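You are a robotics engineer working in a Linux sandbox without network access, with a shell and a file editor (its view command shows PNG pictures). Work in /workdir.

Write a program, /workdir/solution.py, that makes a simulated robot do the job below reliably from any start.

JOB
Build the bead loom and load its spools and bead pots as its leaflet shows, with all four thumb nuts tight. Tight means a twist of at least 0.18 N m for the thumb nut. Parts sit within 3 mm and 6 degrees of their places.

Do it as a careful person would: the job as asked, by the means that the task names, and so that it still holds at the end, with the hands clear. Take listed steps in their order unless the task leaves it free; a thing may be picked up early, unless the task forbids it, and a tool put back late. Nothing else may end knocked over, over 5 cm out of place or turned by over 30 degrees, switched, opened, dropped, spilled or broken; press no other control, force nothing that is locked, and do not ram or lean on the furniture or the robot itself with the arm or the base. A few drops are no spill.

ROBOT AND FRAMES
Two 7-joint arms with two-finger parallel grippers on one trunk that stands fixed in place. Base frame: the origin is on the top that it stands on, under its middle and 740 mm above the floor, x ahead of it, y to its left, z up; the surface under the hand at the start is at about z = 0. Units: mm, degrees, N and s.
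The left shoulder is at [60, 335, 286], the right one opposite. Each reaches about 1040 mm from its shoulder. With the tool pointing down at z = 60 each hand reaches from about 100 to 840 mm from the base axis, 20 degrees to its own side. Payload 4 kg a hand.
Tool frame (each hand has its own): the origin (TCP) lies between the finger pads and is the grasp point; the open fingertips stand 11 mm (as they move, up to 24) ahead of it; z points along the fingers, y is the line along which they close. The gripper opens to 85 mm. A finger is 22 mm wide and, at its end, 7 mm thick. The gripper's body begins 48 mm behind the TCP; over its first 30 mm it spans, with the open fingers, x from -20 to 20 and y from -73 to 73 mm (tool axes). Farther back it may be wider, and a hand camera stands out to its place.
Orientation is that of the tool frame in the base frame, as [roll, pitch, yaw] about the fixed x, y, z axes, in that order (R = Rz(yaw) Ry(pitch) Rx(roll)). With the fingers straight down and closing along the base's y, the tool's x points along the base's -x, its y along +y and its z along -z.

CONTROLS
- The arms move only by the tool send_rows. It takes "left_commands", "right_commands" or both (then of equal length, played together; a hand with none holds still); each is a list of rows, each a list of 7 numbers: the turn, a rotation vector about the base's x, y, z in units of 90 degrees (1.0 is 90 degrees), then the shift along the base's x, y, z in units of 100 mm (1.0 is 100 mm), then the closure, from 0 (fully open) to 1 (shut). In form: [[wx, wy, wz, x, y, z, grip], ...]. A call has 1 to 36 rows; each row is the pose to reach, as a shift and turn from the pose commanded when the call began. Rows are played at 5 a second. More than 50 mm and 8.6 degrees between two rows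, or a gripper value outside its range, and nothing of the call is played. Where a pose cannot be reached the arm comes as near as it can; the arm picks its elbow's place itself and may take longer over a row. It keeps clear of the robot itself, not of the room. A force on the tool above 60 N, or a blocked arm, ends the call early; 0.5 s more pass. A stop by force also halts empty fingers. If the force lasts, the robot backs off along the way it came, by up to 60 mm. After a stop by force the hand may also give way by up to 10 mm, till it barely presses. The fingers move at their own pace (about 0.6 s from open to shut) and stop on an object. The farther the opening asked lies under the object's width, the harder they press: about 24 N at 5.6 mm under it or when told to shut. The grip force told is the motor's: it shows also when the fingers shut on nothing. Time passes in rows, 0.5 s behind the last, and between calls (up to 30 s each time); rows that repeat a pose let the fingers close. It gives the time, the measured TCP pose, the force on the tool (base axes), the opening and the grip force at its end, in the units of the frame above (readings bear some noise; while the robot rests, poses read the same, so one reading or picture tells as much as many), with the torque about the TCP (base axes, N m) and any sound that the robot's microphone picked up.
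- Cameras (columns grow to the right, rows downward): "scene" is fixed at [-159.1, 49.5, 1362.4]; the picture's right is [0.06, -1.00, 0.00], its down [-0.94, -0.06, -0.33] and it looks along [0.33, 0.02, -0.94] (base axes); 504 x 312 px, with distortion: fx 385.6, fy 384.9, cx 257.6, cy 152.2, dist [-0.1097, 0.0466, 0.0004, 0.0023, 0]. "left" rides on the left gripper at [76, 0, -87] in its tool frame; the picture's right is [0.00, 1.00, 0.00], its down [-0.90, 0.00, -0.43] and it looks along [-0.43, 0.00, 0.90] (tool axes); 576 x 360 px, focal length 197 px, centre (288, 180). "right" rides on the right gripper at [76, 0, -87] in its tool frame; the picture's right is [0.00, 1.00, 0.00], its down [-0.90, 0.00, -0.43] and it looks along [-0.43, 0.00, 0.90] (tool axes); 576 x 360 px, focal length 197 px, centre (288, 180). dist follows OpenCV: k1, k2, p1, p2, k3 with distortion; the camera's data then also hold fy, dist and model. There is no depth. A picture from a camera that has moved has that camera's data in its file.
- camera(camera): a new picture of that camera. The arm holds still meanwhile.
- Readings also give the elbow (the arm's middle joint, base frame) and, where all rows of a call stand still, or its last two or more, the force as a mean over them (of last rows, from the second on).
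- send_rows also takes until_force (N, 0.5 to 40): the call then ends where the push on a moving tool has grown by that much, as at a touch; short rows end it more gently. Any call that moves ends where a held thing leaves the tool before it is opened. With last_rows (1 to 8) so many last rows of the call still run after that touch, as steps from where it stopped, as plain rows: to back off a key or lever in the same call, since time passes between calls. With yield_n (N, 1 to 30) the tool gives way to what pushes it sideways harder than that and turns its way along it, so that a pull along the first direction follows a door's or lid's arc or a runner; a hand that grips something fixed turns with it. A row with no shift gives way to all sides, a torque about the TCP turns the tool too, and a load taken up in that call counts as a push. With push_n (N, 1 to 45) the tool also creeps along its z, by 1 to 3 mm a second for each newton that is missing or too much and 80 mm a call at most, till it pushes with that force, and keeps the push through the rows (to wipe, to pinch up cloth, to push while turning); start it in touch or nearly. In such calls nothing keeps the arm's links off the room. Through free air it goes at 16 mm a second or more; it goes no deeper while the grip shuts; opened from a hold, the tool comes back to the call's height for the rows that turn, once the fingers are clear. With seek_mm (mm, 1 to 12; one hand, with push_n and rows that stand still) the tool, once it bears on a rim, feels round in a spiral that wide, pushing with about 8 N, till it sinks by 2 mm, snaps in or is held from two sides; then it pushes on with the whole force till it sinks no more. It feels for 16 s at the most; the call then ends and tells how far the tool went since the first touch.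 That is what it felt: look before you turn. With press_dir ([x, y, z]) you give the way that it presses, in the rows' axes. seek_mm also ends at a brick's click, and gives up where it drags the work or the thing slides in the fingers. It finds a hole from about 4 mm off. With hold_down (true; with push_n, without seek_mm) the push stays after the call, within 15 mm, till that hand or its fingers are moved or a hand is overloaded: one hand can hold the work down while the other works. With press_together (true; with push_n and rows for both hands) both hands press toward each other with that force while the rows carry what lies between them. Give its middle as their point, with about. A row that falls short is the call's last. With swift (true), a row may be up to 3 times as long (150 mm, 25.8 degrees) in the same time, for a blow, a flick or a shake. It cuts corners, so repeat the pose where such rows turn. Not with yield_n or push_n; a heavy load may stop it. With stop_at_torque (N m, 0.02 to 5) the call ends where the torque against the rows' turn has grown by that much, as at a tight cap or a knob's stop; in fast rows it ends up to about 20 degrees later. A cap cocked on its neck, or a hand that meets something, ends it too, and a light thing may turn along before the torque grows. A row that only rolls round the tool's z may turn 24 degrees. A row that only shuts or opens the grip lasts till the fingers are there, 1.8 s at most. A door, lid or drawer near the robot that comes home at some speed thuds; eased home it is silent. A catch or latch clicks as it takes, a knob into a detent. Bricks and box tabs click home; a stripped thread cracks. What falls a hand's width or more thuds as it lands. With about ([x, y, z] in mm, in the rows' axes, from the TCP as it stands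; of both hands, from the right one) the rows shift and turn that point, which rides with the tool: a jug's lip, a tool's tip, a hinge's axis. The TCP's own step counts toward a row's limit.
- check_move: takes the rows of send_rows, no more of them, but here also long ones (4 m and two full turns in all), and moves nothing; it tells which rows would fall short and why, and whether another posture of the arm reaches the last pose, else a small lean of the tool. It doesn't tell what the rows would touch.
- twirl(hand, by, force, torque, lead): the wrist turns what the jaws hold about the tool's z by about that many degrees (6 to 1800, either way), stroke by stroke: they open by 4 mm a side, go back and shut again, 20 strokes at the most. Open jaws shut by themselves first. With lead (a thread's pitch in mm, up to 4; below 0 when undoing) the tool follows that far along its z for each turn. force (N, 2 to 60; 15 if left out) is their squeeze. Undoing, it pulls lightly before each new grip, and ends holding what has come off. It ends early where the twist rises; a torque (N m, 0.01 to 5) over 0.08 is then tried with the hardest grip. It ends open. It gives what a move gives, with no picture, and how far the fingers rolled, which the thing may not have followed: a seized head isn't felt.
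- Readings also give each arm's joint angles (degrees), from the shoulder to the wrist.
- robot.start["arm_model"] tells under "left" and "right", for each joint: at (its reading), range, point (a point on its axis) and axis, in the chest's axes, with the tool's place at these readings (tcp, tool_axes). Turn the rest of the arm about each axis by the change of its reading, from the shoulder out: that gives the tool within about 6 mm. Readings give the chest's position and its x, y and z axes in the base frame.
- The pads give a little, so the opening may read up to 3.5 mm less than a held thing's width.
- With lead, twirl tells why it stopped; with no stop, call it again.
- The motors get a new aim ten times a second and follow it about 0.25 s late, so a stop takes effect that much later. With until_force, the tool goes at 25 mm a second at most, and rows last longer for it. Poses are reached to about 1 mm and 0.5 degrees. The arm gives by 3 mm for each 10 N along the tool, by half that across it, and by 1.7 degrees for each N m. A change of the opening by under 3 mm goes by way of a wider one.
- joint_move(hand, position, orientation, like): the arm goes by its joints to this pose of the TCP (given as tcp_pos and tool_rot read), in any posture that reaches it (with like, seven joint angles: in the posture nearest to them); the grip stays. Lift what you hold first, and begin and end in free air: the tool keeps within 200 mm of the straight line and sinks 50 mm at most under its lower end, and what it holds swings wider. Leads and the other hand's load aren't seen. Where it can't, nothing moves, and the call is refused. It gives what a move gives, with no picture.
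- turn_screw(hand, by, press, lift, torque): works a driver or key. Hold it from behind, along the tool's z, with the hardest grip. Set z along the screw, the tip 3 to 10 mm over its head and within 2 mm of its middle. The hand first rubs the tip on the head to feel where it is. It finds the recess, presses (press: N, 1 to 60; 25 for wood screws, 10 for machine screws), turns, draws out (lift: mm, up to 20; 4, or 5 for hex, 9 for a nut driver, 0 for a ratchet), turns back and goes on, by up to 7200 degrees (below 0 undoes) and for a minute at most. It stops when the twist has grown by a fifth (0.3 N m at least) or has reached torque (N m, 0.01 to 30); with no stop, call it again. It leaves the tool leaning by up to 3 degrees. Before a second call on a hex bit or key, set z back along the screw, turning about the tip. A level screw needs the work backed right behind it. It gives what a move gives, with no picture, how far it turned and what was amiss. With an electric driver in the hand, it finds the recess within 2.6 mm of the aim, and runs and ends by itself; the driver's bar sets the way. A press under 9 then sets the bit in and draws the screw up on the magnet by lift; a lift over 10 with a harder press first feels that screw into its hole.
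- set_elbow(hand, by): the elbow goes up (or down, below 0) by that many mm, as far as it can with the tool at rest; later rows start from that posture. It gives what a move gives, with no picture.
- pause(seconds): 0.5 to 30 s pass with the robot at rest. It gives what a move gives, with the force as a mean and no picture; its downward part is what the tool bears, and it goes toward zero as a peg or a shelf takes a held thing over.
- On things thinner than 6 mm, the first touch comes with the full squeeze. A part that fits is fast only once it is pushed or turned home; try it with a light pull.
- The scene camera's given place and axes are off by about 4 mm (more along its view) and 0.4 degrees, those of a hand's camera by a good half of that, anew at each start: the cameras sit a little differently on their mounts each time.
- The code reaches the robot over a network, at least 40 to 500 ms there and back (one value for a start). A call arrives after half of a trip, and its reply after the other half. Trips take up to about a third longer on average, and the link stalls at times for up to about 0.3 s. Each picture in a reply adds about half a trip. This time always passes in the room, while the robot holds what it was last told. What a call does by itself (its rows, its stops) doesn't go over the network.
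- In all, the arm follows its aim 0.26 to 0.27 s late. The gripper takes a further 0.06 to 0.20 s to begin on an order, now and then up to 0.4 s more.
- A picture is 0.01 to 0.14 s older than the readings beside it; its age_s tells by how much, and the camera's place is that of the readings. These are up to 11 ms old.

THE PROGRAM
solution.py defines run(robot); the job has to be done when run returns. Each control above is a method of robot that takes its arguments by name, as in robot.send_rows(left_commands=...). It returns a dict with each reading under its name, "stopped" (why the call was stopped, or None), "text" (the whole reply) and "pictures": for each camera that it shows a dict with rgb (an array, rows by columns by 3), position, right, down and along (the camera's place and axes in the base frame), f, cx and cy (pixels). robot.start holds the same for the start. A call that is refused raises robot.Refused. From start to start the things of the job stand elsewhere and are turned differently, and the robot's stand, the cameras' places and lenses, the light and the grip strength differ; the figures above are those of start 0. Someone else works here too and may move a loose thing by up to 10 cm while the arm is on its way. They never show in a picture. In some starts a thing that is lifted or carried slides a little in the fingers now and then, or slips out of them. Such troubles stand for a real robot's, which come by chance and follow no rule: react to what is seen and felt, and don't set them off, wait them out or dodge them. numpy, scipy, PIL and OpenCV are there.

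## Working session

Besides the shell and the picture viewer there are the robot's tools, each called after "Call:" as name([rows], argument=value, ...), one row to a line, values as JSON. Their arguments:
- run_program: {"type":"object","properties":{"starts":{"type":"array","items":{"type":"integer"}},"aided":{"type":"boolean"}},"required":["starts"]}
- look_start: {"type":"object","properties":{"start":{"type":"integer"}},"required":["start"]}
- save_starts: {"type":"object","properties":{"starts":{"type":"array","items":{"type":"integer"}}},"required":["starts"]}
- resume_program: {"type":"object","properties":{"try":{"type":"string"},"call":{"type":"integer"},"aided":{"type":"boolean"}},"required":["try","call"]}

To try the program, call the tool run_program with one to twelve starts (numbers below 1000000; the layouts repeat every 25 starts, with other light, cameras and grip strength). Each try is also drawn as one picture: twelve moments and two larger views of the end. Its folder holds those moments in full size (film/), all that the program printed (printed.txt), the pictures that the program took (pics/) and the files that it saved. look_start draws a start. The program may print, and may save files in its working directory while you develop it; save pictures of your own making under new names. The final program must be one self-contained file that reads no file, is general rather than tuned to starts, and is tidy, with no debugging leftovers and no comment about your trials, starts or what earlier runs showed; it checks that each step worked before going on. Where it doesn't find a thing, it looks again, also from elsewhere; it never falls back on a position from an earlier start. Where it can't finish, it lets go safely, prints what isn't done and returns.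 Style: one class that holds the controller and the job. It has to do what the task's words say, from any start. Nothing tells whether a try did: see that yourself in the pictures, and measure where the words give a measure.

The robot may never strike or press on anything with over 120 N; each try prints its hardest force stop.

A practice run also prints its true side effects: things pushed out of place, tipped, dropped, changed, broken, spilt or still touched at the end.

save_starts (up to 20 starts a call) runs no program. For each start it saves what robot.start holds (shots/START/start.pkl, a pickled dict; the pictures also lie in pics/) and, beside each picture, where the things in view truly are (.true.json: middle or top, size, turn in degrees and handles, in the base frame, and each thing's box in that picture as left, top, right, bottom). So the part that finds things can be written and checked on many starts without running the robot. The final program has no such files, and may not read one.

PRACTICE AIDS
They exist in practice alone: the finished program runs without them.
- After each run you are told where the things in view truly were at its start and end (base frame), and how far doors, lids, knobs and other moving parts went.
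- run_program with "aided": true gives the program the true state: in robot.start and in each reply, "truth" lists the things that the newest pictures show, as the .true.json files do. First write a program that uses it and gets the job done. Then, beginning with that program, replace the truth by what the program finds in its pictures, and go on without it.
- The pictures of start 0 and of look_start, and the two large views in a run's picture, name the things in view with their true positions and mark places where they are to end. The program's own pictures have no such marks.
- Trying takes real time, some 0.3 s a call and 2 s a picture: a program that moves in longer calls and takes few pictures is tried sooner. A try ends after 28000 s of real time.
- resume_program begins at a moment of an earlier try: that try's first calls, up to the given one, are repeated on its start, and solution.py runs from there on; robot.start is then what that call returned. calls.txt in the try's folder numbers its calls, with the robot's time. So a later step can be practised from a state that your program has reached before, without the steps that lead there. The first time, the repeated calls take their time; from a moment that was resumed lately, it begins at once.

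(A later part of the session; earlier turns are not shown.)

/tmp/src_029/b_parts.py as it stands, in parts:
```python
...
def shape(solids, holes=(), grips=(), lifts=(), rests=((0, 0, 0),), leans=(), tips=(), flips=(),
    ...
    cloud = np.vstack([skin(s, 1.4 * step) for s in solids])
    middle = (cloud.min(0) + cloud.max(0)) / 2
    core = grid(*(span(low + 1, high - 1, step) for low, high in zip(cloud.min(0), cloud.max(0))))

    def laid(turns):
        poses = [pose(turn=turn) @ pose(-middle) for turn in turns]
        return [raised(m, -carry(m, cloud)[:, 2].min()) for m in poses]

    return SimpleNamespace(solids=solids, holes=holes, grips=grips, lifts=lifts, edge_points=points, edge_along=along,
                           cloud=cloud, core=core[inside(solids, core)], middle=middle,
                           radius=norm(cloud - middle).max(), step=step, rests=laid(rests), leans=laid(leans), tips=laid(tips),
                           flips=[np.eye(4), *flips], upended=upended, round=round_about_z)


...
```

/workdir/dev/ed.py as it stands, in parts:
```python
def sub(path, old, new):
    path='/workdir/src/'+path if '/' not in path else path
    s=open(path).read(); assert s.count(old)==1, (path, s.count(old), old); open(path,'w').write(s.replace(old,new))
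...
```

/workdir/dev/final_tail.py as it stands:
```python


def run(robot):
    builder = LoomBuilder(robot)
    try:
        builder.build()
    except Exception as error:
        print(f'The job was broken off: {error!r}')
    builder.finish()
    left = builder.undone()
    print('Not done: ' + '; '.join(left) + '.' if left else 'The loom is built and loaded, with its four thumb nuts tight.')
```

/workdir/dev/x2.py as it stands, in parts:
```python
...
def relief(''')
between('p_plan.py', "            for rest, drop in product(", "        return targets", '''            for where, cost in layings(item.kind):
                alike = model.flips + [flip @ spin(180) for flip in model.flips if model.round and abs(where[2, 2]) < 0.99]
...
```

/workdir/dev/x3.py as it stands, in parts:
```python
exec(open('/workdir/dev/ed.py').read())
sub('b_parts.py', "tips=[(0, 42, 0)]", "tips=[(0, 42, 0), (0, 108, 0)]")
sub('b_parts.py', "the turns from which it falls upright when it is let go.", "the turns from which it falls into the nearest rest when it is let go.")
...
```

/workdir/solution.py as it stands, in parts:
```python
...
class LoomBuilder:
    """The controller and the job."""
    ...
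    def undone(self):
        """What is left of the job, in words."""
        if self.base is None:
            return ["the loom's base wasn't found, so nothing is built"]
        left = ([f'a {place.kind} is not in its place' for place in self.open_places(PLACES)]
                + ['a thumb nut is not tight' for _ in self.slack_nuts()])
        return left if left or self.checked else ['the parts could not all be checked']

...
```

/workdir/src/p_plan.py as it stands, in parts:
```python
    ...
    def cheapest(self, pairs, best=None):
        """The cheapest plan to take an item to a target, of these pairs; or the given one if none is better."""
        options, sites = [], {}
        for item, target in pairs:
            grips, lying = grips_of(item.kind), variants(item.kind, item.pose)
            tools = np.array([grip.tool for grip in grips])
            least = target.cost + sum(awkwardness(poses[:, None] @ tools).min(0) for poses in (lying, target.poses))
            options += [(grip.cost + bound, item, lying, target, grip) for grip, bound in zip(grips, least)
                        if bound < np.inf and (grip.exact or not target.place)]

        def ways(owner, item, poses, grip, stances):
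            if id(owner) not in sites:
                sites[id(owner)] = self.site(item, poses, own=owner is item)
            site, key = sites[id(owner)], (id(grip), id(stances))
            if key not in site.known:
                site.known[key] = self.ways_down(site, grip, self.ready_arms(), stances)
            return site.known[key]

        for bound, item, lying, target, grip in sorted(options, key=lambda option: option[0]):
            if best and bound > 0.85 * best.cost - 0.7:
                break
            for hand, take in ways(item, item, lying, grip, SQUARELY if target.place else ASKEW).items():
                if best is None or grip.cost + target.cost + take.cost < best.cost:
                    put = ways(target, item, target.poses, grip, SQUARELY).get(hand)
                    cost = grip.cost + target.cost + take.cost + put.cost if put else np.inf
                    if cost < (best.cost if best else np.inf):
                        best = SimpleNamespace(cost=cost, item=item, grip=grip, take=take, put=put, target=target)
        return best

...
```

```bash
cd /workdir; pkill -f t18.py; cat /tmp/t18a.txt /tmp/t18b.txt | tail -6; cp -r src /tmp/src_030dev; python3 - <<'E'
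exec(open('/workdir/dev/ed.py').read())
sub('b_parts.py',"SimpleNamespace(solids=solids, holes=holes, grips","SimpleNamespace(solids=solids, grips")
sub('p_plan.py',"take=take, put=put, target=target)","take=take, target=target)")
open('/workdir/dev/final_tail.py','w').write('''

def run(robot):
    builder = LoomBuilder(robot)
    for stage in (builder.build, builder.finish):
        try:
            stage()
        except Exception as error:
            print(f'The work was broken off: {error!r}')
    left = builder.undone()
    print('Not done: ' + '; '.join(left) + '.' if left else 'The loom is built and loaded, with its four thumb nuts tight.')
''')
E
grep -n "\.holes\|\.put\b" src/*.py; bash dev/build.sh dev/final_tail.py; cp solution.py /tmp/solution_030.py; python3 -c "
import solution; print(solution.run)"; diff -r /tmp/src_029 src | grep '^[<>]' | cut -c1-150
```

```text
17 63s cheek 0>0 l c13=g1+3+1 t18/15 11s | nut 57>57 r c41=g1+18+1 t18/18 9s
4 57s comb 0>0 l c12=g1+3+0 t10/0 9s
13 73s teal pot 0>0 l c10=g0+2+1 t15/15 3s
7 82s pin 78>0 r c26=g2+6+10 t17/60 3s
1 81s nut 0>seat l c12=g1+6+6 t45/45 5s | nut 90>57 r c29=g0+4+3 t10/33 8s
2176 /workdir/solution.py
<function run at 0x7f26659584a0>
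<     return SimpleNamespace(solids=solids, holes=holes, grips=grips, lifts=lifts, edge_points=points, edge_along=along,
>     return SimpleNamespace(solids=solids, grips=grips, lifts=lifts, edge_points=points, edge_along=along,
<     """The thing fitted in the way that it lies: flat on something, or else leaning."""
>     """The thing fitted in the way that it lies: flat on something, or else leaning. It scores less if little of it shows."""
>     for candidate in found:
>         candidate.score *= min(candidate.seen / 100, 1)
<          for lean in (0, 10, -10, 20, -20) for turn in (0, 20, -20) if abs(lean * aside) < 200]
>          for lean in (0, 10, -10, 20, -20) for turn in (0, 4, -4, 20, -20) if abs(lean * aside) < 200]
>     def doubt(self, kinds):
>         """Forgets the loose parts of these kinds, in case they were mistaken, so that they are looked for anew."""
>         for item in self.loose():
>             if item.kind in kinds:
>                 self.forget(item)
> 
<             cost = awkwardness(tools) + np.resize(np.abs(skews) @ (1 / 4, 1 / 10, 1 / 10), len(tools))
>             cost = awkwardness(tools) + np.resize(np.abs(skews[:, 0] / 6.5) ** 3 + np.abs(skews[:, 1:]).sum(1) / 10, len(tools))
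<                         best = SimpleNamespace(cost=cost, item=item, grip=grip, take=take, put=put, target=target)
>                         best = SimpleNamespace(cost=cost, item=item, grip=grip, take=take, target=target)
>                 self.doubt({place.kind for place in places})
```

Call:
run_program(starts=[315,316,317,318,319,320,321,322,323,324])

```text
start 315: the program ran to its end; ended at 2703 s after 651 calls; force stops 0; side effects: none; picture: runs/030_start315/film.png
truly, at the start (base frame, mm): loom base middle [312.0, 251.0, 47.0], turned -90.0 degrees; loom cheek middle [73.0, 498.0, 26.0], turned 85.0 degrees; loom cheek middle [388.0, 462.0, 26.0], turned 21.0 degrees; loom cheek middle [138.0, -20.0, 26.0], turned -64.0 degrees; loom cheek middle [20.0, 156.0, 26.0], turned -116.0 degrees; warp roller middle [271.0, 457.0, 12.0], turned -99.0 degrees; comb bar middle [307.0, 523.0, 10.0], turned -86.0 degrees; spool pin middle [61.0, 255.0, 31.0], turned -50.0 degrees; warp roller middle [321.0, -7.0, 12.0], turned 163.0 degrees; comb bar middle [207.0, -5.0, 10.0], turned -12.0 degrees; spool pin middle [175.0, 432.0, 31.0], turned -58.0 degrees; blue thread spool middle [423.0, 160.0, 18.0], turned -5.0 degrees; yellow thread spool middle [423.0, 289.0, 18.0], turned 115.0 degrees; red bead pot middle [437.0, -13.0, 16.0], turned 145.0 degrees; white bead pot middle [223.0, 576.0, 16.0], turned -147.0 degrees; teal bead pot middle [420.0, 220.0, 16.0], turned -105.0 degrees
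truly, at the end (base frame, mm): loom base middle [312.0, 252.0, 47.0], turned -91.0 degrees; loom cheek middle [260.0, 354.0, 44.0], turned 90.0 degrees; loom cheek middle [258.0, 150.0, 44.0], turned -91.0 degrees; loom cheek middle [339.0, 354.0, 44.0], turned 90.0 degrees; loom cheek middle [338.0, 149.0, 44.0], turned -90.0 degrees; warp roller middle [301.0, 373.0, 44.0], turned -90.0 degrees; comb bar middle [300.0, 330.0, 79.0], turned -90.0 degrees; spool pin middle [61.0, 255.0, 31.0], turned -50.0 degrees; warp roller middle [297.0, 130.0, 44.0], turned 89.0 degrees; comb bar middle [298.0, 174.0, 79.0], turned 89.0 degrees; blue thread spool middle [423.0, 160.0, 18.0], turned -5.0 degrees; yellow thread spool middle [423.0, 289.0, 18.0], turned 115.0 degrees; red bead pot middle [437.0, -13.0, 16.0], turned 145.0 degrees; teal bead pot middle [420.0, 220.0, 16.0], turned -105.0 degrees; thumb nut middle [337.0, 173.0, 90.0], turned -52.0 degrees; thumb nut middle [339.0, 329.0, 90.0], turned 13.0 degrees
Not done: a nut is not in its place; a red pot is not in its place; a white pot is not in its place; a teal pot is not in its place; a pin is not in its place; a pin is not in its place; a blue spool is not in its place; a yellow spool is not in its place.

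start 316: the program ran to its end; ended at 2665 s after 859 calls; force stops 0; side effects: none; picture: runs/030_start316/film.png
truly, at the start (base frame, mm): loom base middle [359.0, 367.0, 47.0], turned -90.0 degrees; loom cheek middle [250.0, 649.0, 26.0], turned 64.0 degrees; loom cheek middle [139.0, 255.0, 26.0], turned 135.0 degrees; loom cheek middle [137.0, 139.0, 26.0], turned -35.0 degrees; warp roller middle [382.0, 698.0, 12.0], turned -96.0 degrees; comb bar middle [445.0, 637.0, 10.0], turned 106.0 degrees; spool pin middle [249.0, 293.0, 31.0], turned -98.0 degrees; warp roller middle [423.0, 56.0, 12.0], turned 10.0 degrees; comb bar middle [390.0, 170.0, 10.0], turned -87.0 degrees; spool pin middle [502.0, 168.0, 31.0], turned 84.0 degrees; blue thread spool middle [228.0, 207.0, 18.0], turned 118.0 degrees; yellow thread spool middle [349.0, 596.0, 18.0], turned 105.0 degrees; red bead pot middle [478.0, 324.0, 16.0], turned -89.0 degrees; white bead pot middle [465.0, 517.0, 16.0], turned -106.0 degrees; teal bead pot middle [473.0, 447.0, 16.0], turned -93.0 degrees; thumb nut middle [170.0, 382.0, 8.0], turned 40.0 degrees
truly, at the end (base frame, mm): loom base middle [357.0, 369.0, 47.0], turned -90.0 degrees; loom cheek middle [384.0, 266.0, 44.0], turned -90.0 degrees; loom cheek middle [303.0, 470.0, 44.0], turned 90.0 degrees; loom cheek middle [382.0, 471.0, 44.0], turned 90.0 degrees; loom cheek middle [303.0, 267.0, 44.0], turned -90.0 degrees; warp roller middle [343.0, 490.0, 44.0], turned -90.0 degrees; comb bar middle [343.0, 447.0, 79.0], turned 90.0 degrees; spool pin middle [407.0, 341.0, 36.0], turned -54.0 degrees; warp roller middle [344.0, 247.0, 44.0], turned 90.0 degrees; comb bar middle [343.0, 291.0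, 79.0], turned -90.0 degrees; spool pin middle [407.0, 397.0, 36.0], turned 143.0 degrees; blue thread spool middle [407.0, 397.0, 46.0], turned -152.0 degrees; yellow thread spool middle [407.0, 342.0, 46.0], turned 60.0 degrees; red bead pot middle [331.0, 409.0, 21.0], turned -103.0 degrees; white bead pot middle [331.0, 369.0, 21.0], turned -122.0 degrees; teal bead pot middle [331.0, 329.0, 21.0], turned -153.0 degrees
The loom is built and loaded, with its four thumb nuts tight.

start 317: the program ran to its end; ended at 2314 s after 687 calls; force stops 0; side effects: none; picture: runs/030_start317/film.png
truly, at the start (base frame, mm): loom base middle [316.0, 223.0, 47.0], turned -89.0 degrees; loom cheek middle [192.0, 455.0, 26.0], turned -131.0 degrees; loom cheek middle [422.0, -65.0, 26.0], turned 45.0 degrees; loom cheek middle [107.0, -52.0, 26.0], turned -93.0 degrees; warp roller middle [355.0, 415.0, 12.0], turned -88.0 degrees; comb bar middle [316.0, 458.0, 10.0], turned -91.0 degrees; spool pin middle [207.0, 167.0, 31.0], turned 80.0 degrees; warp roller middle [377.0, 13.0, 12.0], turned -91.0 degrees; comb bar middle [305.0, -80.0, 10.0], turned -171.0 degrees; spool pin middle [32.0, 124.0, 31.0], turned 119.0 degrees; blue thread spool middle [217.0, -11.0, 18.0], turned -48.0 degrees; yellow thread spool middle [257.0, 501.0, 18.0], turned -171.0 degrees; red bead pot middle [426.0, 194.0, 16.0], turned -39.0 degrees; white bead pot middle [433.0, 273.0, 16.0], turned -90.0 degrees; teal bead pot middle [429.0, 327.0, 16.0], turned -154.0 degrees; thumb nut middle [404.0, 488.0, 8.0], turned -27.0 degrees
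truly, at the end (base frame, mm): loom base middle [315.0, 224.0, 47.0], turned -89.0 degrees; loom cheek middle [264.0, 120.0, 44.0], turned -89.0 degrees; loom cheek middle [259.0, 325.0, 44.0], turned 91.0 degrees; loom cheek middle [344.0, 122.0, 44.0], turned -89.0 degrees; loom cheek middle [339.0, 326.0, 44.0], turned 91.0 degrees; warp roller middle [300.0, 345.0, 44.0], turned -89.0 degrees; comb bar middle [300.0, 302.0, 79.0], turned -89.0 degrees; spool pin middle [207.0, 167.0, 31.0], turned 80.0 degrees; warp roller middle [304.0, 102.0, 44.0], turned -89.0 degrees; comb bar middle [303.0, 145.0, 79.0], turned -89.0 degrees; spool pin middle [32.0, 124.0, 31.0], turned 119.0 degrees; blue thread spool middle [217.0, -11.0, 18.0], turned -48.0 degrees; yellow thread spool middle [257.0, 501.0, 18.0], turned -171.0 degrees; red bead pot middle [426.0, 194.0, 16.0], turned -39.0 degrees; white bead pot middle [433.0, 273.0, 16.0], turned -90.0 degrees; teal bead pot middle [429.0, 327.0, 16.0], turned -154.0 degrees
Not done: a nut is not in its place; a red pot is not in its place; a white pot is not in its place; a teal pot is not in its place; a pin is not in its place; a pin is not in its place; a blue spool is not in its place; a yellow spool is not in its place.

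start 318: the program ran to its end; ended at 2516 s after 806 calls; force stops 0; side effects: none; picture: runs/030_start318/film.png
truly, at the start (base frame, mm): loom base middle [353.0, 491.0, 47.0], turned -88.0 degrees; loom cheek middle [136.0, 770.0, 26.0], turned 124.0 degrees; loom cheek middle [170.0, 311.0, 26.0], turned -35.0 degrees; loom cheek middle [347.0, 260.0, 26.0], turned -175.0 degrees; warp roller middle [239.0, 685.0, 12.0], turned 79.0 degrees; comb bar middle [442.0, 760.0, 10.0], turned -142.0 degrees; spool pin middle [137.0, 382.0, 31.0], turned 25.0 degrees; warp roller middle [373.0, 310.0, 12.0], turned -90.0 degrees; comb bar middle [430.0, 184.0, 10.0], turned -85.0 degrees; spool pin middle [152.0, 252.0, 31.0], turned -112.0 degrees; blue thread spool middle [224.0, 240.0, 18.0], turned -108.0 degrees; yellow thread spool middle [463.0, 545.0, 18.0], turned -96.0 degrees; red bead pot middle [473.0, 323.0, 16.0], turned -129.0 degrees; white bead pot middle [468.0, 452.0, 16.0], turned 30.0 degrees; teal bead pot middle [476.0, 399.0, 16.0], turned -3.0 degrees; thumb nut middle [243.0, 564.0, 8.0], turned -92.0 degrees
truly, at the end (base frame, mm): loom base middle [350.0, 489.0, 47.0], turned -88.0 degrees; loom cheek middle [298.0, 385.0, 44.0], turned -91.0 degrees; loom cheek middle [373.0, 592.0, 44.0], turned 91.0 degrees; loom cheek middle [293.0, 590.0, 44.0], turned 92.0 degrees; loom cheek middle [378.0, 387.0, 44.0], turned -89.0 degrees; warp roller middle [337.0, 367.0, 44.0], turned -88.0 degrees; comb bar middle [333.0, 567.0, 79.0], turned -89.0 degrees; warp roller middle [332.0, 610.0, 44.0], turned -89.0 degrees; comb bar middle [337.0, 410.0, 79.0], turned -89.0 degrees; spool pin middle [401.0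, 463.0, 36.0], turned -97.0 degrees; blue thread spool middle [400.0, 519.0, 46.0], turned -1.0 degrees; yellow thread spool middle [401.0, 463.0, 46.0], turned -80.0 degrees; red bead pot middle [322.0, 528.0, 21.0], turned -113.0 degrees; white bead pot middle [324.0, 489.0, 21.0], turned 32.0 degrees; teal bead pot middle [326.0, 448.0, 21.0], turned 13.0 degrees; thumb nut middle [298.0, 410.0, 90.0], turned -132.0 degrees
The loom is built and loaded, with its four thumb nuts tight.

start 319: the program ran to its end; ended at 2344 s after 765 calls; force stops 0; side effects: none; picture: runs/030_start319/film.png
truly, at the start (base frame, mm): loom base middle [347.0, 402.0, 47.0], turned -92.0 degrees; loom cheek middle [145.0, 417.0, 26.0], turned -32.0 degrees; loom cheek middle [239.0, 200.0, 26.0], turned -100.0 degrees; loom cheek middle [315.0, 131.0, 26.0], turned -166.0 degrees; warp roller middle [376.0, 602.0, 12.0], turned -85.0 degrees; comb bar middle [504.0, 655.0, 10.0], turned -88.0 degrees; warp roller middle [384.0, 212.0, 12.0], turned -85.0 degrees; comb bar middle [450.0, 92.0, 10.0], turned -22.0 degrees; spool pin middle [47.0, 186.0, 31.0], turned 117.0 degrees; blue thread spool middle [458.0, 314.0, 18.0], turned -94.0 degrees; yellow thread spool middle [484.0, 242.0, 18.0], turned 110.0 degrees; red bead pot middle [462.0, 443.0, 16.0], turned -92.0 degrees; white bead pot middle [267.0, 629.0, 16.0], turned 19.0 degrees; teal bead pot middle [481.0, 600.0, 16.0], turned 47.0 degrees; thumb nut middle [351.0, 656.0, 8.0], turned 167.0 degrees; thumb nut middle [399.0, 712.0, 8.0], turned -153.0 degrees
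truly, at the end (base frame, mm): loom base middle [346.0, 404.0, 47.0], turned -93.0 degrees; loom cheek middle [377.0, 504.0, 44.0], turned 87.0 degrees; loom cheek middle [367.0, 300.0, 44.0], turned -93.0 degrees; loom cheek middle [287.0, 304.0, 44.0], turned -93.0 degrees; loom cheek middle [297.0, 509.0, 44.0], turned 87.0 degrees; warp roller middle [337.0, 525.0, 44.0], turned -93.0 degrees; comb bar middle [336.0, 482.0, 79.0], turned -94.0 degrees; warp roller middle [327.0, 283.0, 44.0], turned -93.0 degrees; comb bar middle [329.0, 327.0, 79.0], turned -93.0 degrees; blue thread spool middle [397.0, 430.0, 46.0], turned -37.0 degrees; yellow thread spool middle [395.0, 374.0, 46.0], turned -178.0 degrees; red bead pot middle [322.0, 446.0, 21.0], turned -105.0 degrees; white bead pot middle [320.0, 406.0, 21.0], turned -46.0 degrees; teal bead pot middle [318.0, 366.0, 21.0], turned 29.0 degrees; thumb nut middle [368.0, 325.0, 90.0], turned 47.0 degrees; thumb nut middle [376.0, 481.0, 90.0], turned 159.0 degrees
The loom is built and loaded, with its four thumb nuts tight.

start 320: the program ran to its end; ended at 2740 s after 812 calls; force stops 0; side effects: none; picture: runs/030_start320/film.png
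truly, at the start (base frame, mm): loom base middle [359.0, 405.0, 47.0], turned -90.0 degrees; loom cheek middle [176.0, 615.0, 26.0], turned 135.0 degrees; loom cheek middle [57.0, 189.0, 26.0], turned -159.0 degrees; loom cheek middle [509.0, 129.0, 26.0], turned 139.0 degrees; warp roller middle [396.0, 602.0, 12.0], turned -91.0 degrees; comb bar middle [372.0, 668.0, 10.0], turned 107.0 degrees; warp roller middle [347.0, 167.0, 12.0], turned 118.0 degrees; comb bar middle [148.0, 157.0, 10.0], turned -21.0 degrees; spool pin middle [256.0, 151.0, 31.0], turned -30.0 degrees; blue thread spool middle [210.0, 101.0, 18.0], turned 28.0 degrees; yellow thread spool middle [508.0, 650.0, 18.0], turned -26.0 degrees; red bead pot middle [474.0, 315.0, 16.0], turned -47.0 degrees; white bead pot middle [470.0, 522.0, 16.0], turned -97.0 degrees; teal bead pot middle [480.0, 397.0, 16.0], turned -95.0 degrees; thumb nut middle [276.0, 603.0, 8.0], turned 89.0 degrees; thumb nut middle [254.0, 267.0, 12.0], turned -159.0 degrees
truly, at the end (base frame, mm): loom base middle [354.0, 406.0, 47.0], turned -89.0 degrees; loom cheek middle [378.0, 509.0, 44.0], turned 91.0 degrees; loom cheek middle [382.0, 304.0, 44.0], turned -89.0 degrees; loom cheek middle [298.0, 507.0, 44.0], turned 91.0 degrees; loom cheek middle [302.0, 303.0, 44.0], turned -89.0 degrees; warp roller middle [339.0, 527.0, 44.0], turned -89.0 degrees; comb bar middle [342.0, 328.0, 79.0], turned 91.0 degrees; warp roller middle [343.0, 285.0, 44.0], turned 91.0 degrees; comb bar middle [338.0, 484.0, 79.0], turned 91.0 degrees; spool pin middle [404.0, 435.0, 36.0], turned -15.0 degrees; blue thread spool middle [404.0, 436.0, 46.0], turned 59.0 degrees; yellow thread spool middle [405.0, 378.0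, 46.0], turned -85.0 degrees; red bead pot middle [328.0, 446.0, 21.0], turned -61.0 degrees; white bead pot middle [328.0, 405.0, 21.0], turned -128.0 degrees; teal bead pot middle [329.0, 366.0, 21.0], turned -94.0 degrees; thumb nut middle [379.0, 485.0, 90.0], turned -3.0 degrees
The loom is built and loaded, with its four thumb nuts tight.

start 321: the program ran to its end; ended at 2756 s after 905 calls; force stops 0; side effects: none; picture: runs/030_start321/film.png
truly, at the start (base frame, mm): loom base middle [359.0, 105.0, 47.0], turned -90.0 degrees; loom cheek middle [240.0, 302.0, 26.0], turned 16.0 degrees; loom cheek middle [138.0, 230.0, 26.0], turned -50.0 degrees; loom cheek middle [77.0, -120.0, 26.0], turned -40.0 degrees; loom cheek middle [100.0, -25.0, 26.0], turned -84.0 degrees; warp roller middle [385.0, 284.0, 12.0], turned -89.0 degrees; comb bar middle [201.0, 374.0, 10.0], turned 123.0 degrees; spool pin middle [263.0, 45.0, 31.0], turned 85.0 degrees; warp roller middle [406.0, -106.0, 12.0], turned -66.0 degrees; comb bar middle [256.0, -79.0, 10.0], turned -105.0 degrees; spool pin middle [165.0, -50.0, 31.0], turned 22.0 degrees; blue thread spool middle [487.0, -22.0, 18.0], turned 162.0 degrees; yellow thread spool middle [480.0, 228.0, 18.0], turned -85.0 degrees; red bead pot middle [478.0, 35.0, 16.0], turned 24.0 degrees; white bead pot middle [475.0, 174.0, 16.0], turned -171.0 degrees; teal bead pot middle [352.0, 374.0, 16.0], turned -40.0 degrees
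truly, at the end (base frame, mm): loom base middle [358.0, 105.0, 47.0], turned -91.0 degrees; loom cheek middle [386.0, 206.0, 44.0], turned 89.0 degrees; loom cheek middle [305.0, 207.0, 44.0], turned 89.0 degrees; loom cheek middle [304.0, 2.0, 44.0], turned -91.0 degrees; loom cheek middle [383.0, 1.0, 44.0], turned -91.0 degrees; warp roller middle [345.0, 226.0, 44.0], turned -91.0 degrees; comb bar middle [345.0, 183.0, 79.0], turned 89.0 degrees; warp roller middle [344.0, -17.0, 44.0], turned -91.0 degrees; comb bar middle [344.0, 27.0, 79.0], turned -90.0 degrees; spool pin middle [409.0, 133.0, 36.0], turned 40.0 degrees; blue thread spool middle [410.0, 133.0, 46.0], turned -108.0 degrees; yellow thread spool middle [408.0, 77.0, 46.0], turned -82.0 degrees; red bead pot middle [332.0, 145.0, 21.0], turned 53.0 degrees; white bead pot middle [332.0, 105.0, 21.0], turned 159.0 degrees; teal bead pot middle [331.0, 65.0, 21.0], turned -39.0 degrees; thumb nut middle [384.0, 26.0, 90.0], turned 23.0 degrees
The loom is built and loaded, with its four thumb nuts tight.

start 322: the program ran to its end; ended at 2811 s after 971 calls; force stops 0; side effects: none; picture: runs/030_start322/film.png
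truly, at the start (base frame, mm): loom base middle [320.0, 363.0, 47.0], turned -90.0 degrees; loom cheek middle [291.0, 614.0, 26.0], turned 129.0 degrees; loom cheek middle [270.0, 555.0, 26.0], turned 177.0 degrees; loom cheek middle [136.0, 165.0, 26.0], turned -105.0 degrees; loom cheek middle [406.0, 34.0, 26.0], turned 138.0 degrees; warp roller middle [55.0, 484.0, 12.0], turned -7.0 degrees; comb bar middle [460.0, 624.0, 10.0], turned -107.0 degrees; warp roller middle [326.0, 146.0, 12.0], turned -95.0 degrees; comb bar middle [315.0, 100.0, 10.0], turned -90.0 degrees; spool pin middle [178.0, 102.0, 31.0], turned 169.0 degrees; blue thread spool middle [210.0, 53.0, 18.0], turned -71.0 degrees; yellow thread spool middle [423.0, 543.0, 18.0], turned 10.0 degrees; red bead pot middle [428.0, 240.0, 16.0], turned 90.0 degrees; white bead pot middle [427.0, 442.0, 16.0], turned -81.0 degrees; teal bead pot middle [225.0, 156.0, 16.0], turned 100.0 degrees; thumb nut middle [75.0, 160.0, 8.0], turned -65.0 degrees
truly, at the end (base frame, mm): loom base middle [316.0, 372.0, 47.0], turned -90.0 degrees; loom cheek middle [263.0, 474.0, 44.0], turned 90.0 degrees; loom cheek middle [342.0, 269.0, 44.0], turned -90.0 degrees; loom cheek middle [342.0, 473.0, 44.0], turned 90.0 degrees; loom cheek middle [261.0, 269.0, 44.0], turned -90.0 degrees; warp roller middle [302.0, 250.0, 44.0], turned -90.0 degrees; comb bar middle [302.0, 449.0, 79.0], turned -90.0 degrees; spool pin middle [366.0, 343.0, 36.0], turned 5.0 degrees; warp roller middle [302.0, 493.0, 44.0], turned 90.0 degrees; comb bar middle [302.0, 293.0, 79.0], turned -90.0 degrees; spool pin middle [366.0, 400.0, 36.0], turned -72.0 degrees; blue thread spool middle [365.0, 400.0, 46.0], turned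 -26.0 degrees; yellow thread spool middle [366.0, 344.0, 46.0], turned -36.0 degrees; red bead pot middle [290.0, 412.0, 21.0], turned 105.0 degrees; white bead pot middle [291.0, 372.0, 21.0], turned -127.0 degrees; teal bead pot middle [289.0, 331.0, 21.0], turned -50.0 degrees
The loom is built and loaded, with its four thumb nuts tight.

start 323: the program ran to its end; ended at 2283 s after 825 calls; force stops 0; side effects: none; picture: runs/030_start323/film.png
truly, at the start (base frame, mm): loom base middle [359.0, 105.0, 47.0], turned -90.0 degrees; loom cheek middle [190.0, 359.0, 26.0], turned -17.0 degrees; loom cheek middle [144.0, 109.0, 26.0], turned -49.0 degrees; loom cheek middle [284.0, -204.0, 26.0], turned 34.0 degrees; loom cheek middle [282.0, -136.0, 26.0], turned -171.0 degrees; warp roller middle [434.0, 319.0, 12.0], turned -90.0 degrees; comb bar middle [293.0, 375.0, 10.0], turned 126.0 degrees; spool pin middle [74.0, 190.0, 31.0], turned -43.0 degrees; warp roller middle [377.0, -148.0, 12.0], turned 10.0 degrees; comb bar middle [487.0, -163.0, 10.0], turned -84.0 degrees; blue thread spool middle [479.0, -108.0, 18.0], turned 151.0 degrees; yellow thread spool middle [262.0, 299.0, 18.0], turned -93.0 degrees; red bead pot middle [466.0, 5.0, 16.0], turned -99.0 degrees; white bead pot middle [408.0, 386.0, 16.0], turned 52.0 degrees; teal bead pot middle [467.0, 90.0, 16.0], turned -27.0 degrees; thumb nut middle [121.0, 198.0, 8.0], turned 150.0 degrees
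truly, at the end (base frame, mm): loom base middle [358.0, 106.0, 47.0], turned -90.0 degrees; loom cheek middle [304.0, 208.0, 44.0], turned 90.0 degrees; loom cheek middle [304.0, 3.0, 44.0], turned -90.0 degrees; loom cheek middle [384.0, 209.0, 44.0], turned 90.0 degrees; loom cheek middle [384.0, 4.0, 44.0], turned -90.0 degrees; warp roller middle [344.0, 227.0, 44.0], turned -90.0 degrees; comb bar middle [344.0, 184.0, 79.0], turned 90.0 degrees; spool pin middle [409.0, 78.0, 36.0], turned -133.0 degrees; warp roller middle [346.0, -16.0, 44.0], turned 90.0 degrees; comb bar middle [345.0, 28.0, 79.0], turned -90.0 degrees; spool pin middle [408.0, 134.0, 36.0], turned 17.0 degrees; blue thread spool middle [407.0, 135.0, 46.0], turned -164.0 degrees; yellow thread spool middle [409.0, 78.0, 46.0], turned -153.0 degrees; red bead pot middle [332.0, 145.0, 21.0], turned -90.0 degrees; white bead pot middle [333.0, 105.0, 21.0], turned 7.0 degrees; teal bead pot middle [332.0, 66.0, 21.0], turned -130.0 degrees
The loom is built and loaded, with its four thumb nuts tight.

start 324: the program ran to its end; ended at 2871 s after 981 calls; force stops 0; side effects: none; picture: runs/030_start324/film.png
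truly, at the start (base frame, mm): loom base middle [359.0, 105.0, 47.0], turned -90.0 degrees; loom cheek middle [139.0, 225.0, 26.0], turned -114.0 degrees; loom cheek middle [492.0, 378.0, 26.0], turned 87.0 degrees; loom cheek middle [467.0, -159.0, 26.0], turned 2.0 degrees; loom cheek middle [278.0, -210.0, 26.0], turned 165.0 degrees; warp roller middle [361.0, 293.0, 12.0], turned -83.0 degrees; comb bar middle [344.0, 375.0, 10.0], turned -87.0 degrees; spool pin middle [245.0, 283.0, 31.0], turned -2.0 degrees; warp roller middle [113.0, -1.0, 12.0], turned 3.0 degrees; comb bar middle [344.0, -95.0, 10.0], turned -66.0 degrees; spool pin middle [263.0, 110.0, 31.0], turned 154.0 degrees; blue thread spool middle [368.0, -185.0, 18.0], turned 75.0 degrees; yellow thread spool middle [476.0, 236.0, 18.0], turned 46.0 degrees; red bead pot middle [254.0, -85.0, 16.0], turned 98.0 degrees; white bead pot middle [477.0, 169.0, 16.0], turned -83.0 degrees; teal bead pot middle [477.0, 93.0, 16.0], turned -130.0 degrees
truly, at the end (base frame, mm): loom base middle [358.0, 107.0, 47.0], turned -90.0 degrees; loom cheek middle [383.0, 210.0, 44.0], turned 90.0 degrees; loom cheek middle [305.0, 3.0, 44.0], turned -90.0 degrees; loom cheek middle [384.0, 5.0, 44.0], turned -90.0 degrees; loom cheek middle [303.0, 209.0, 44.0], turned 90.0 degrees; warp roller middle [344.0, 228.0, 44.0], turned -90.0 degrees; comb bar middle [343.0, 185.0, 79.0], turned 90.0 degrees; spool pin middle [408.0, 79.0, 36.0], turned -1.0 degrees; warp roller middle [345.0, -15.0, 44.0], turned 91.0 degrees; comb bar middle [344.0, 29.0, 79.0], turned -90.0 degrees; spool pin middle [407.0, 135.0, 36.0], turned -176.0 degrees; blue thread spool middle [408.0, 135.0, 46.0], turned 60.0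 degrees; yellow thread spool middle [408.0, 79.0, 46.0], turned 1.0 degrees; red bead pot middle [332.0, 146.0, 21.0], turned -157.0 degrees; white bead pot middle [332.0, 106.0, 21.0], turned -112.0 degrees; teal bead pot middle [332.0, 66.0, 21.0], turned -145.0 degrees
The loom is built and loaded, with its four thumb nuts tight.
```

```bash
cd /workdir; ls runs/030_start315 runs/030_start315/pics | head -20; ls runs/030_start315/pics | wc -l; for s in 315 317; do echo == $s; wc -l runs/030_start$s/calls.txt; head -c 600 runs/030_start$s/calls.txt; done
```

```text
runs/030_start315:
calls.txt
film
film.png
pics
printed.txt
solution.py

runs/030_start315/pics:
000_left.json
000_left.png
000_right.json
000_right.png
000_scene.json
000_scene.png
004_right.json
004_right.png
006_right.json
006_right.png
008_right.json
190
== 315
651 runs/030_start315/calls.txt
1 3.3 s joint_move
2 5.2 s joint_move
3 5.3 s camera
4 6.7 s joint_move
5 6.8 s camera
6 8.6 s joint_move
7 8.7 s camera
8 17.7 s joint_move
9 17.8 s camera
10 24.0 s joint_move
11 24.1 s camera
12 28.1 s joint_move
13 28.2 s camera
14 30.9 s joint_move
15 33.5 s joint_move
16 36.7 s joint_move
17 39.9 s joint_move
18 40.0 s camera
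19 47.6 s joint_move
20 47.7 s camera
21 52.1 s joint_move
22 52.2 s camera
23 56.5 s joint_move
24 56.6 s camera
25 62.7 s joint_move
26 62.8 s camera
27 65.1 s joint_move
28 65.2 s camera
29 67.4 s joint_move
30 67.5 s camera
31 73.1 s joint_move
32 73.2 s camera
== 317
685 runs/030_start317/calls.txt
1 3.5 s joint_move
2 5.5 s joint_move
3 5.8 s camera
4 7.7 s joint_move
5 8.1 s camera
6 10.3 s joint_move
7 10.7 s camera
8 19.9 s joint_move
9 20.3 s camera
10 26.9 s joint_move
11 27.2 s camera
12 31.2 s joint_move
13 31.6 s camera
14 34.5 s joint_move
15 34.9 s camera
16 38.1 s joint_move
17 42.2 s joint_move
18 42.6 s camera
19 47.9 s joint_move
20 48.2 s camera
21 51.2 s joint_move
22 51.6 s camera
23 54.5 s joint_move
24 57.6 s joint_move
25 64.5 s joint_move
26 71.3 s joint_move
27 71.7 s camera
28 79.4 s joint_move
29 79.8 s camera
30 85.5 s joint_move
31 85.9 s camera
32 91.7 s joint
```

View /workdir/runs/030_start315/film.png

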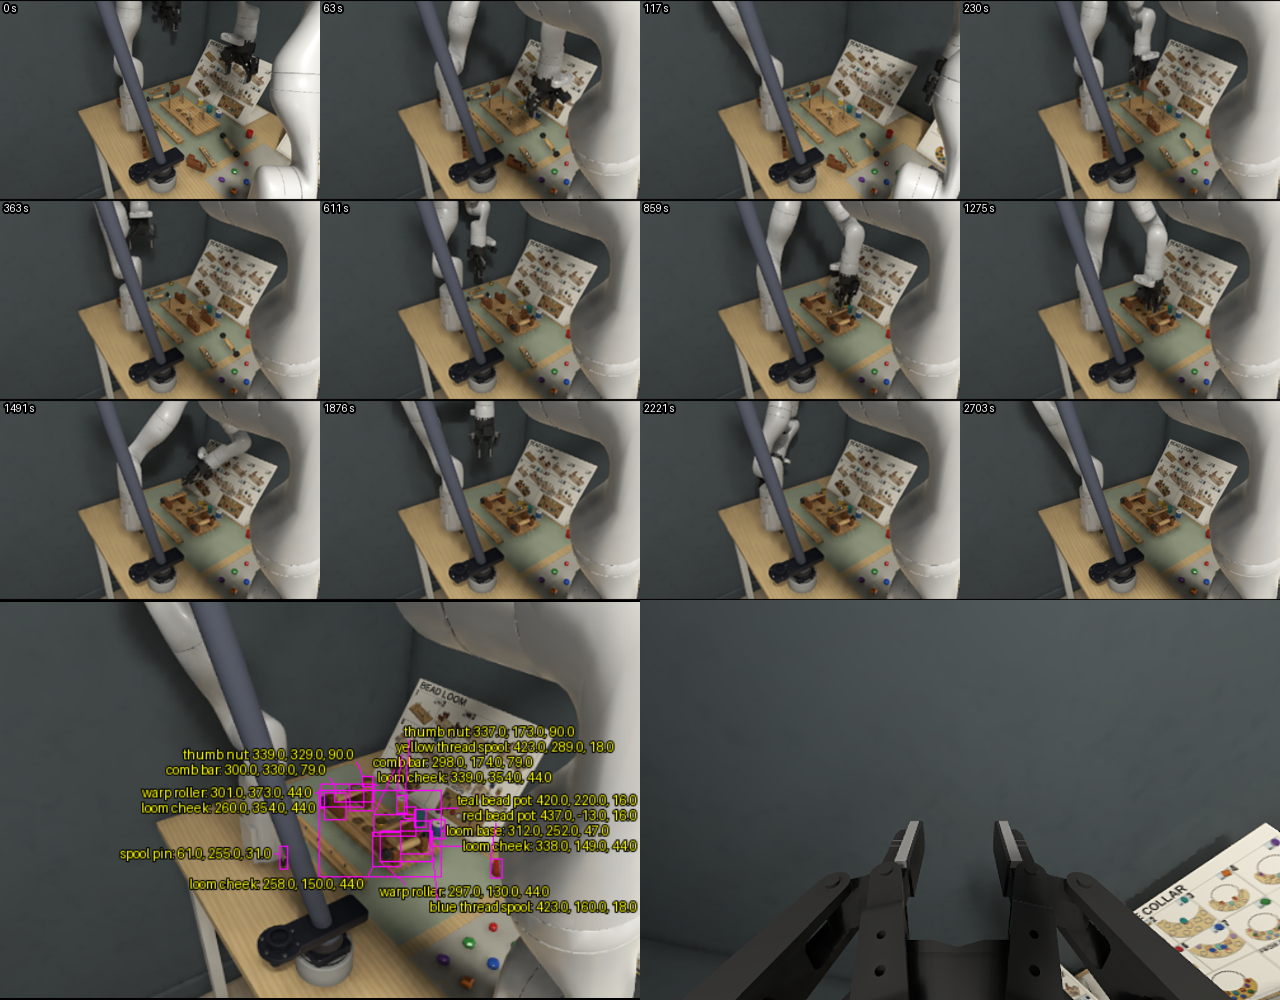

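View /workdir/runs/030_start317/film.png

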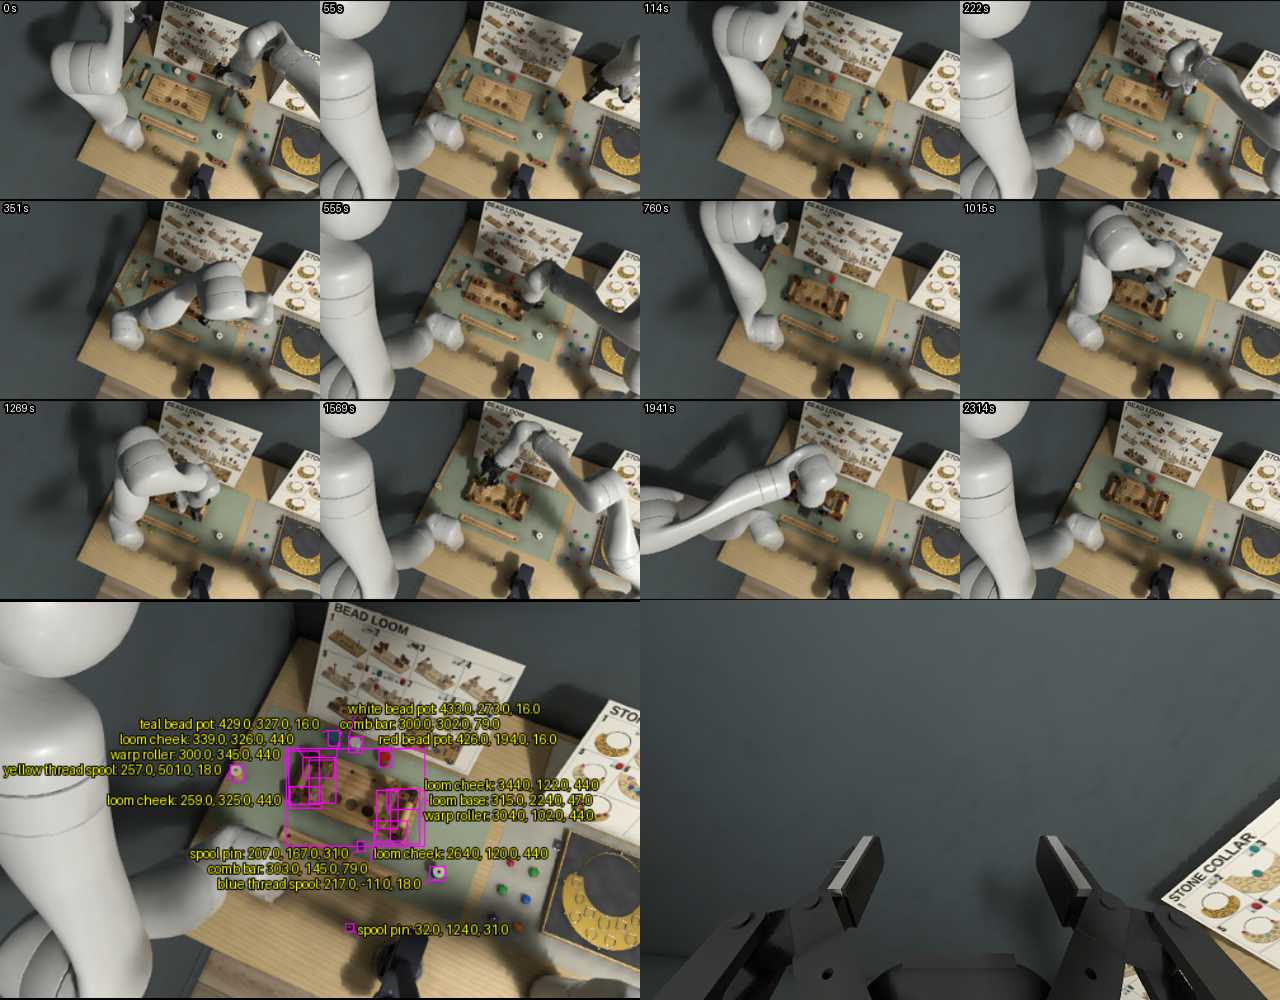

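```bash
cd /workdir; cat runs/030_start315/pics/004_right.json; python3 - <<'E'
import json,glob,re
for s in (315,317):
    L=[l.split() for l in open(f'runs/030_start{s}/calls.txt')]
    print('==',s)
    out=[];prev=None
    for l in L:
        n,t,k=int(l[0]),float(l[1]),l[3]
        if t<(1250 if s==315 else 950): continue
        ch={'joint_move':'J','camera':'C','send_rows':'s','check_move':'k','twirl':'T'}.get(k,k)
        if prev is None or t-prev>25: out.append(f'\n[{n}@{t:.0f}]')
        if ch=='C': ch=f'C{n} '
        out.append(ch); prev=t
    print(''.join(out))
E
```

```text
{"position": [181.4, 173.7, 281.3], "right": [-0.0002, 1.0, 0.0002], "down": [0.9027, 0.0001, 0.4303], "along": [0.4303, 0.0003, -0.9027], "f": 196.6, "cx": 288.0, "cy": 180.0, "age_s": 0.041}== 315

[456@1257]JsJsJsJsJsJsJsJsJTsTsTsTsTsssJkssC489 sssssJkC497 sC499 ssssssssC508 sJksC513 sssJsJsJsJsJsJsJsJsJsJsJsJsJsJTsTsTssTsTsss
[557@1841]JJk
[560@1876]JJk
[563@1910]sJJJJk
[569@1959]JJk
[572@2000]JJk
[575@2032]JJkJJJJk
[583@2102]JJk
[586@2136]JJJJk
[591@2174]JJk
[594@2210]JJJJkJJkJJJJk
[607@2311]JJk
[610@2344]JJJJk
[615@2386]JJk
[618@2420]JJJJk
[623@2460]JJk
[626@2494]JJJJk
[631@2536]JJk
[634@2571]JJJJk
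[639@2612]JJk
[642@2648]JJJJk
[647@2692]JJkJJ
== 317

[368@962]JsJsJsJsJsJsJTsTsTsTsTsssJJJJkssC400 ssssssJkC409 sC411 sssssssC419 JJJJksC426 sssJsJsJsJsJsJsJsJsJsJsJsJsJsJTsTsTsTsTsTsssJJJJkssC478 ssssssJkC487 sC489 ssssssssC498 JJJJksC505 sssJsJsJsJsJsJsJsJsJsJsJsJsJsJTsTsTsTsTsssJJJJkJJJJJJJkJJJJkssC568 sssssJsC576 JC578 JC580 JC582 JC584 JC586 JC588 JC590 JC592 JC594 JC596 JC598 JC600 JC602 JC604 JC606 JC608 JC610 JC612 JC614 JC616 JC618 JC620 JC622 JC624 JC626 JC628 JC630 JC632 JC634 JC636 JC638 JC640 JJC643 JJC646 JC648 JC650 JC652 JJC655 JJC658 JC660 JC662 JC664 JC666 JC668 JJJJsC674 
[675@2296]JJC677 JC679 JC681 JC683 JJ
```

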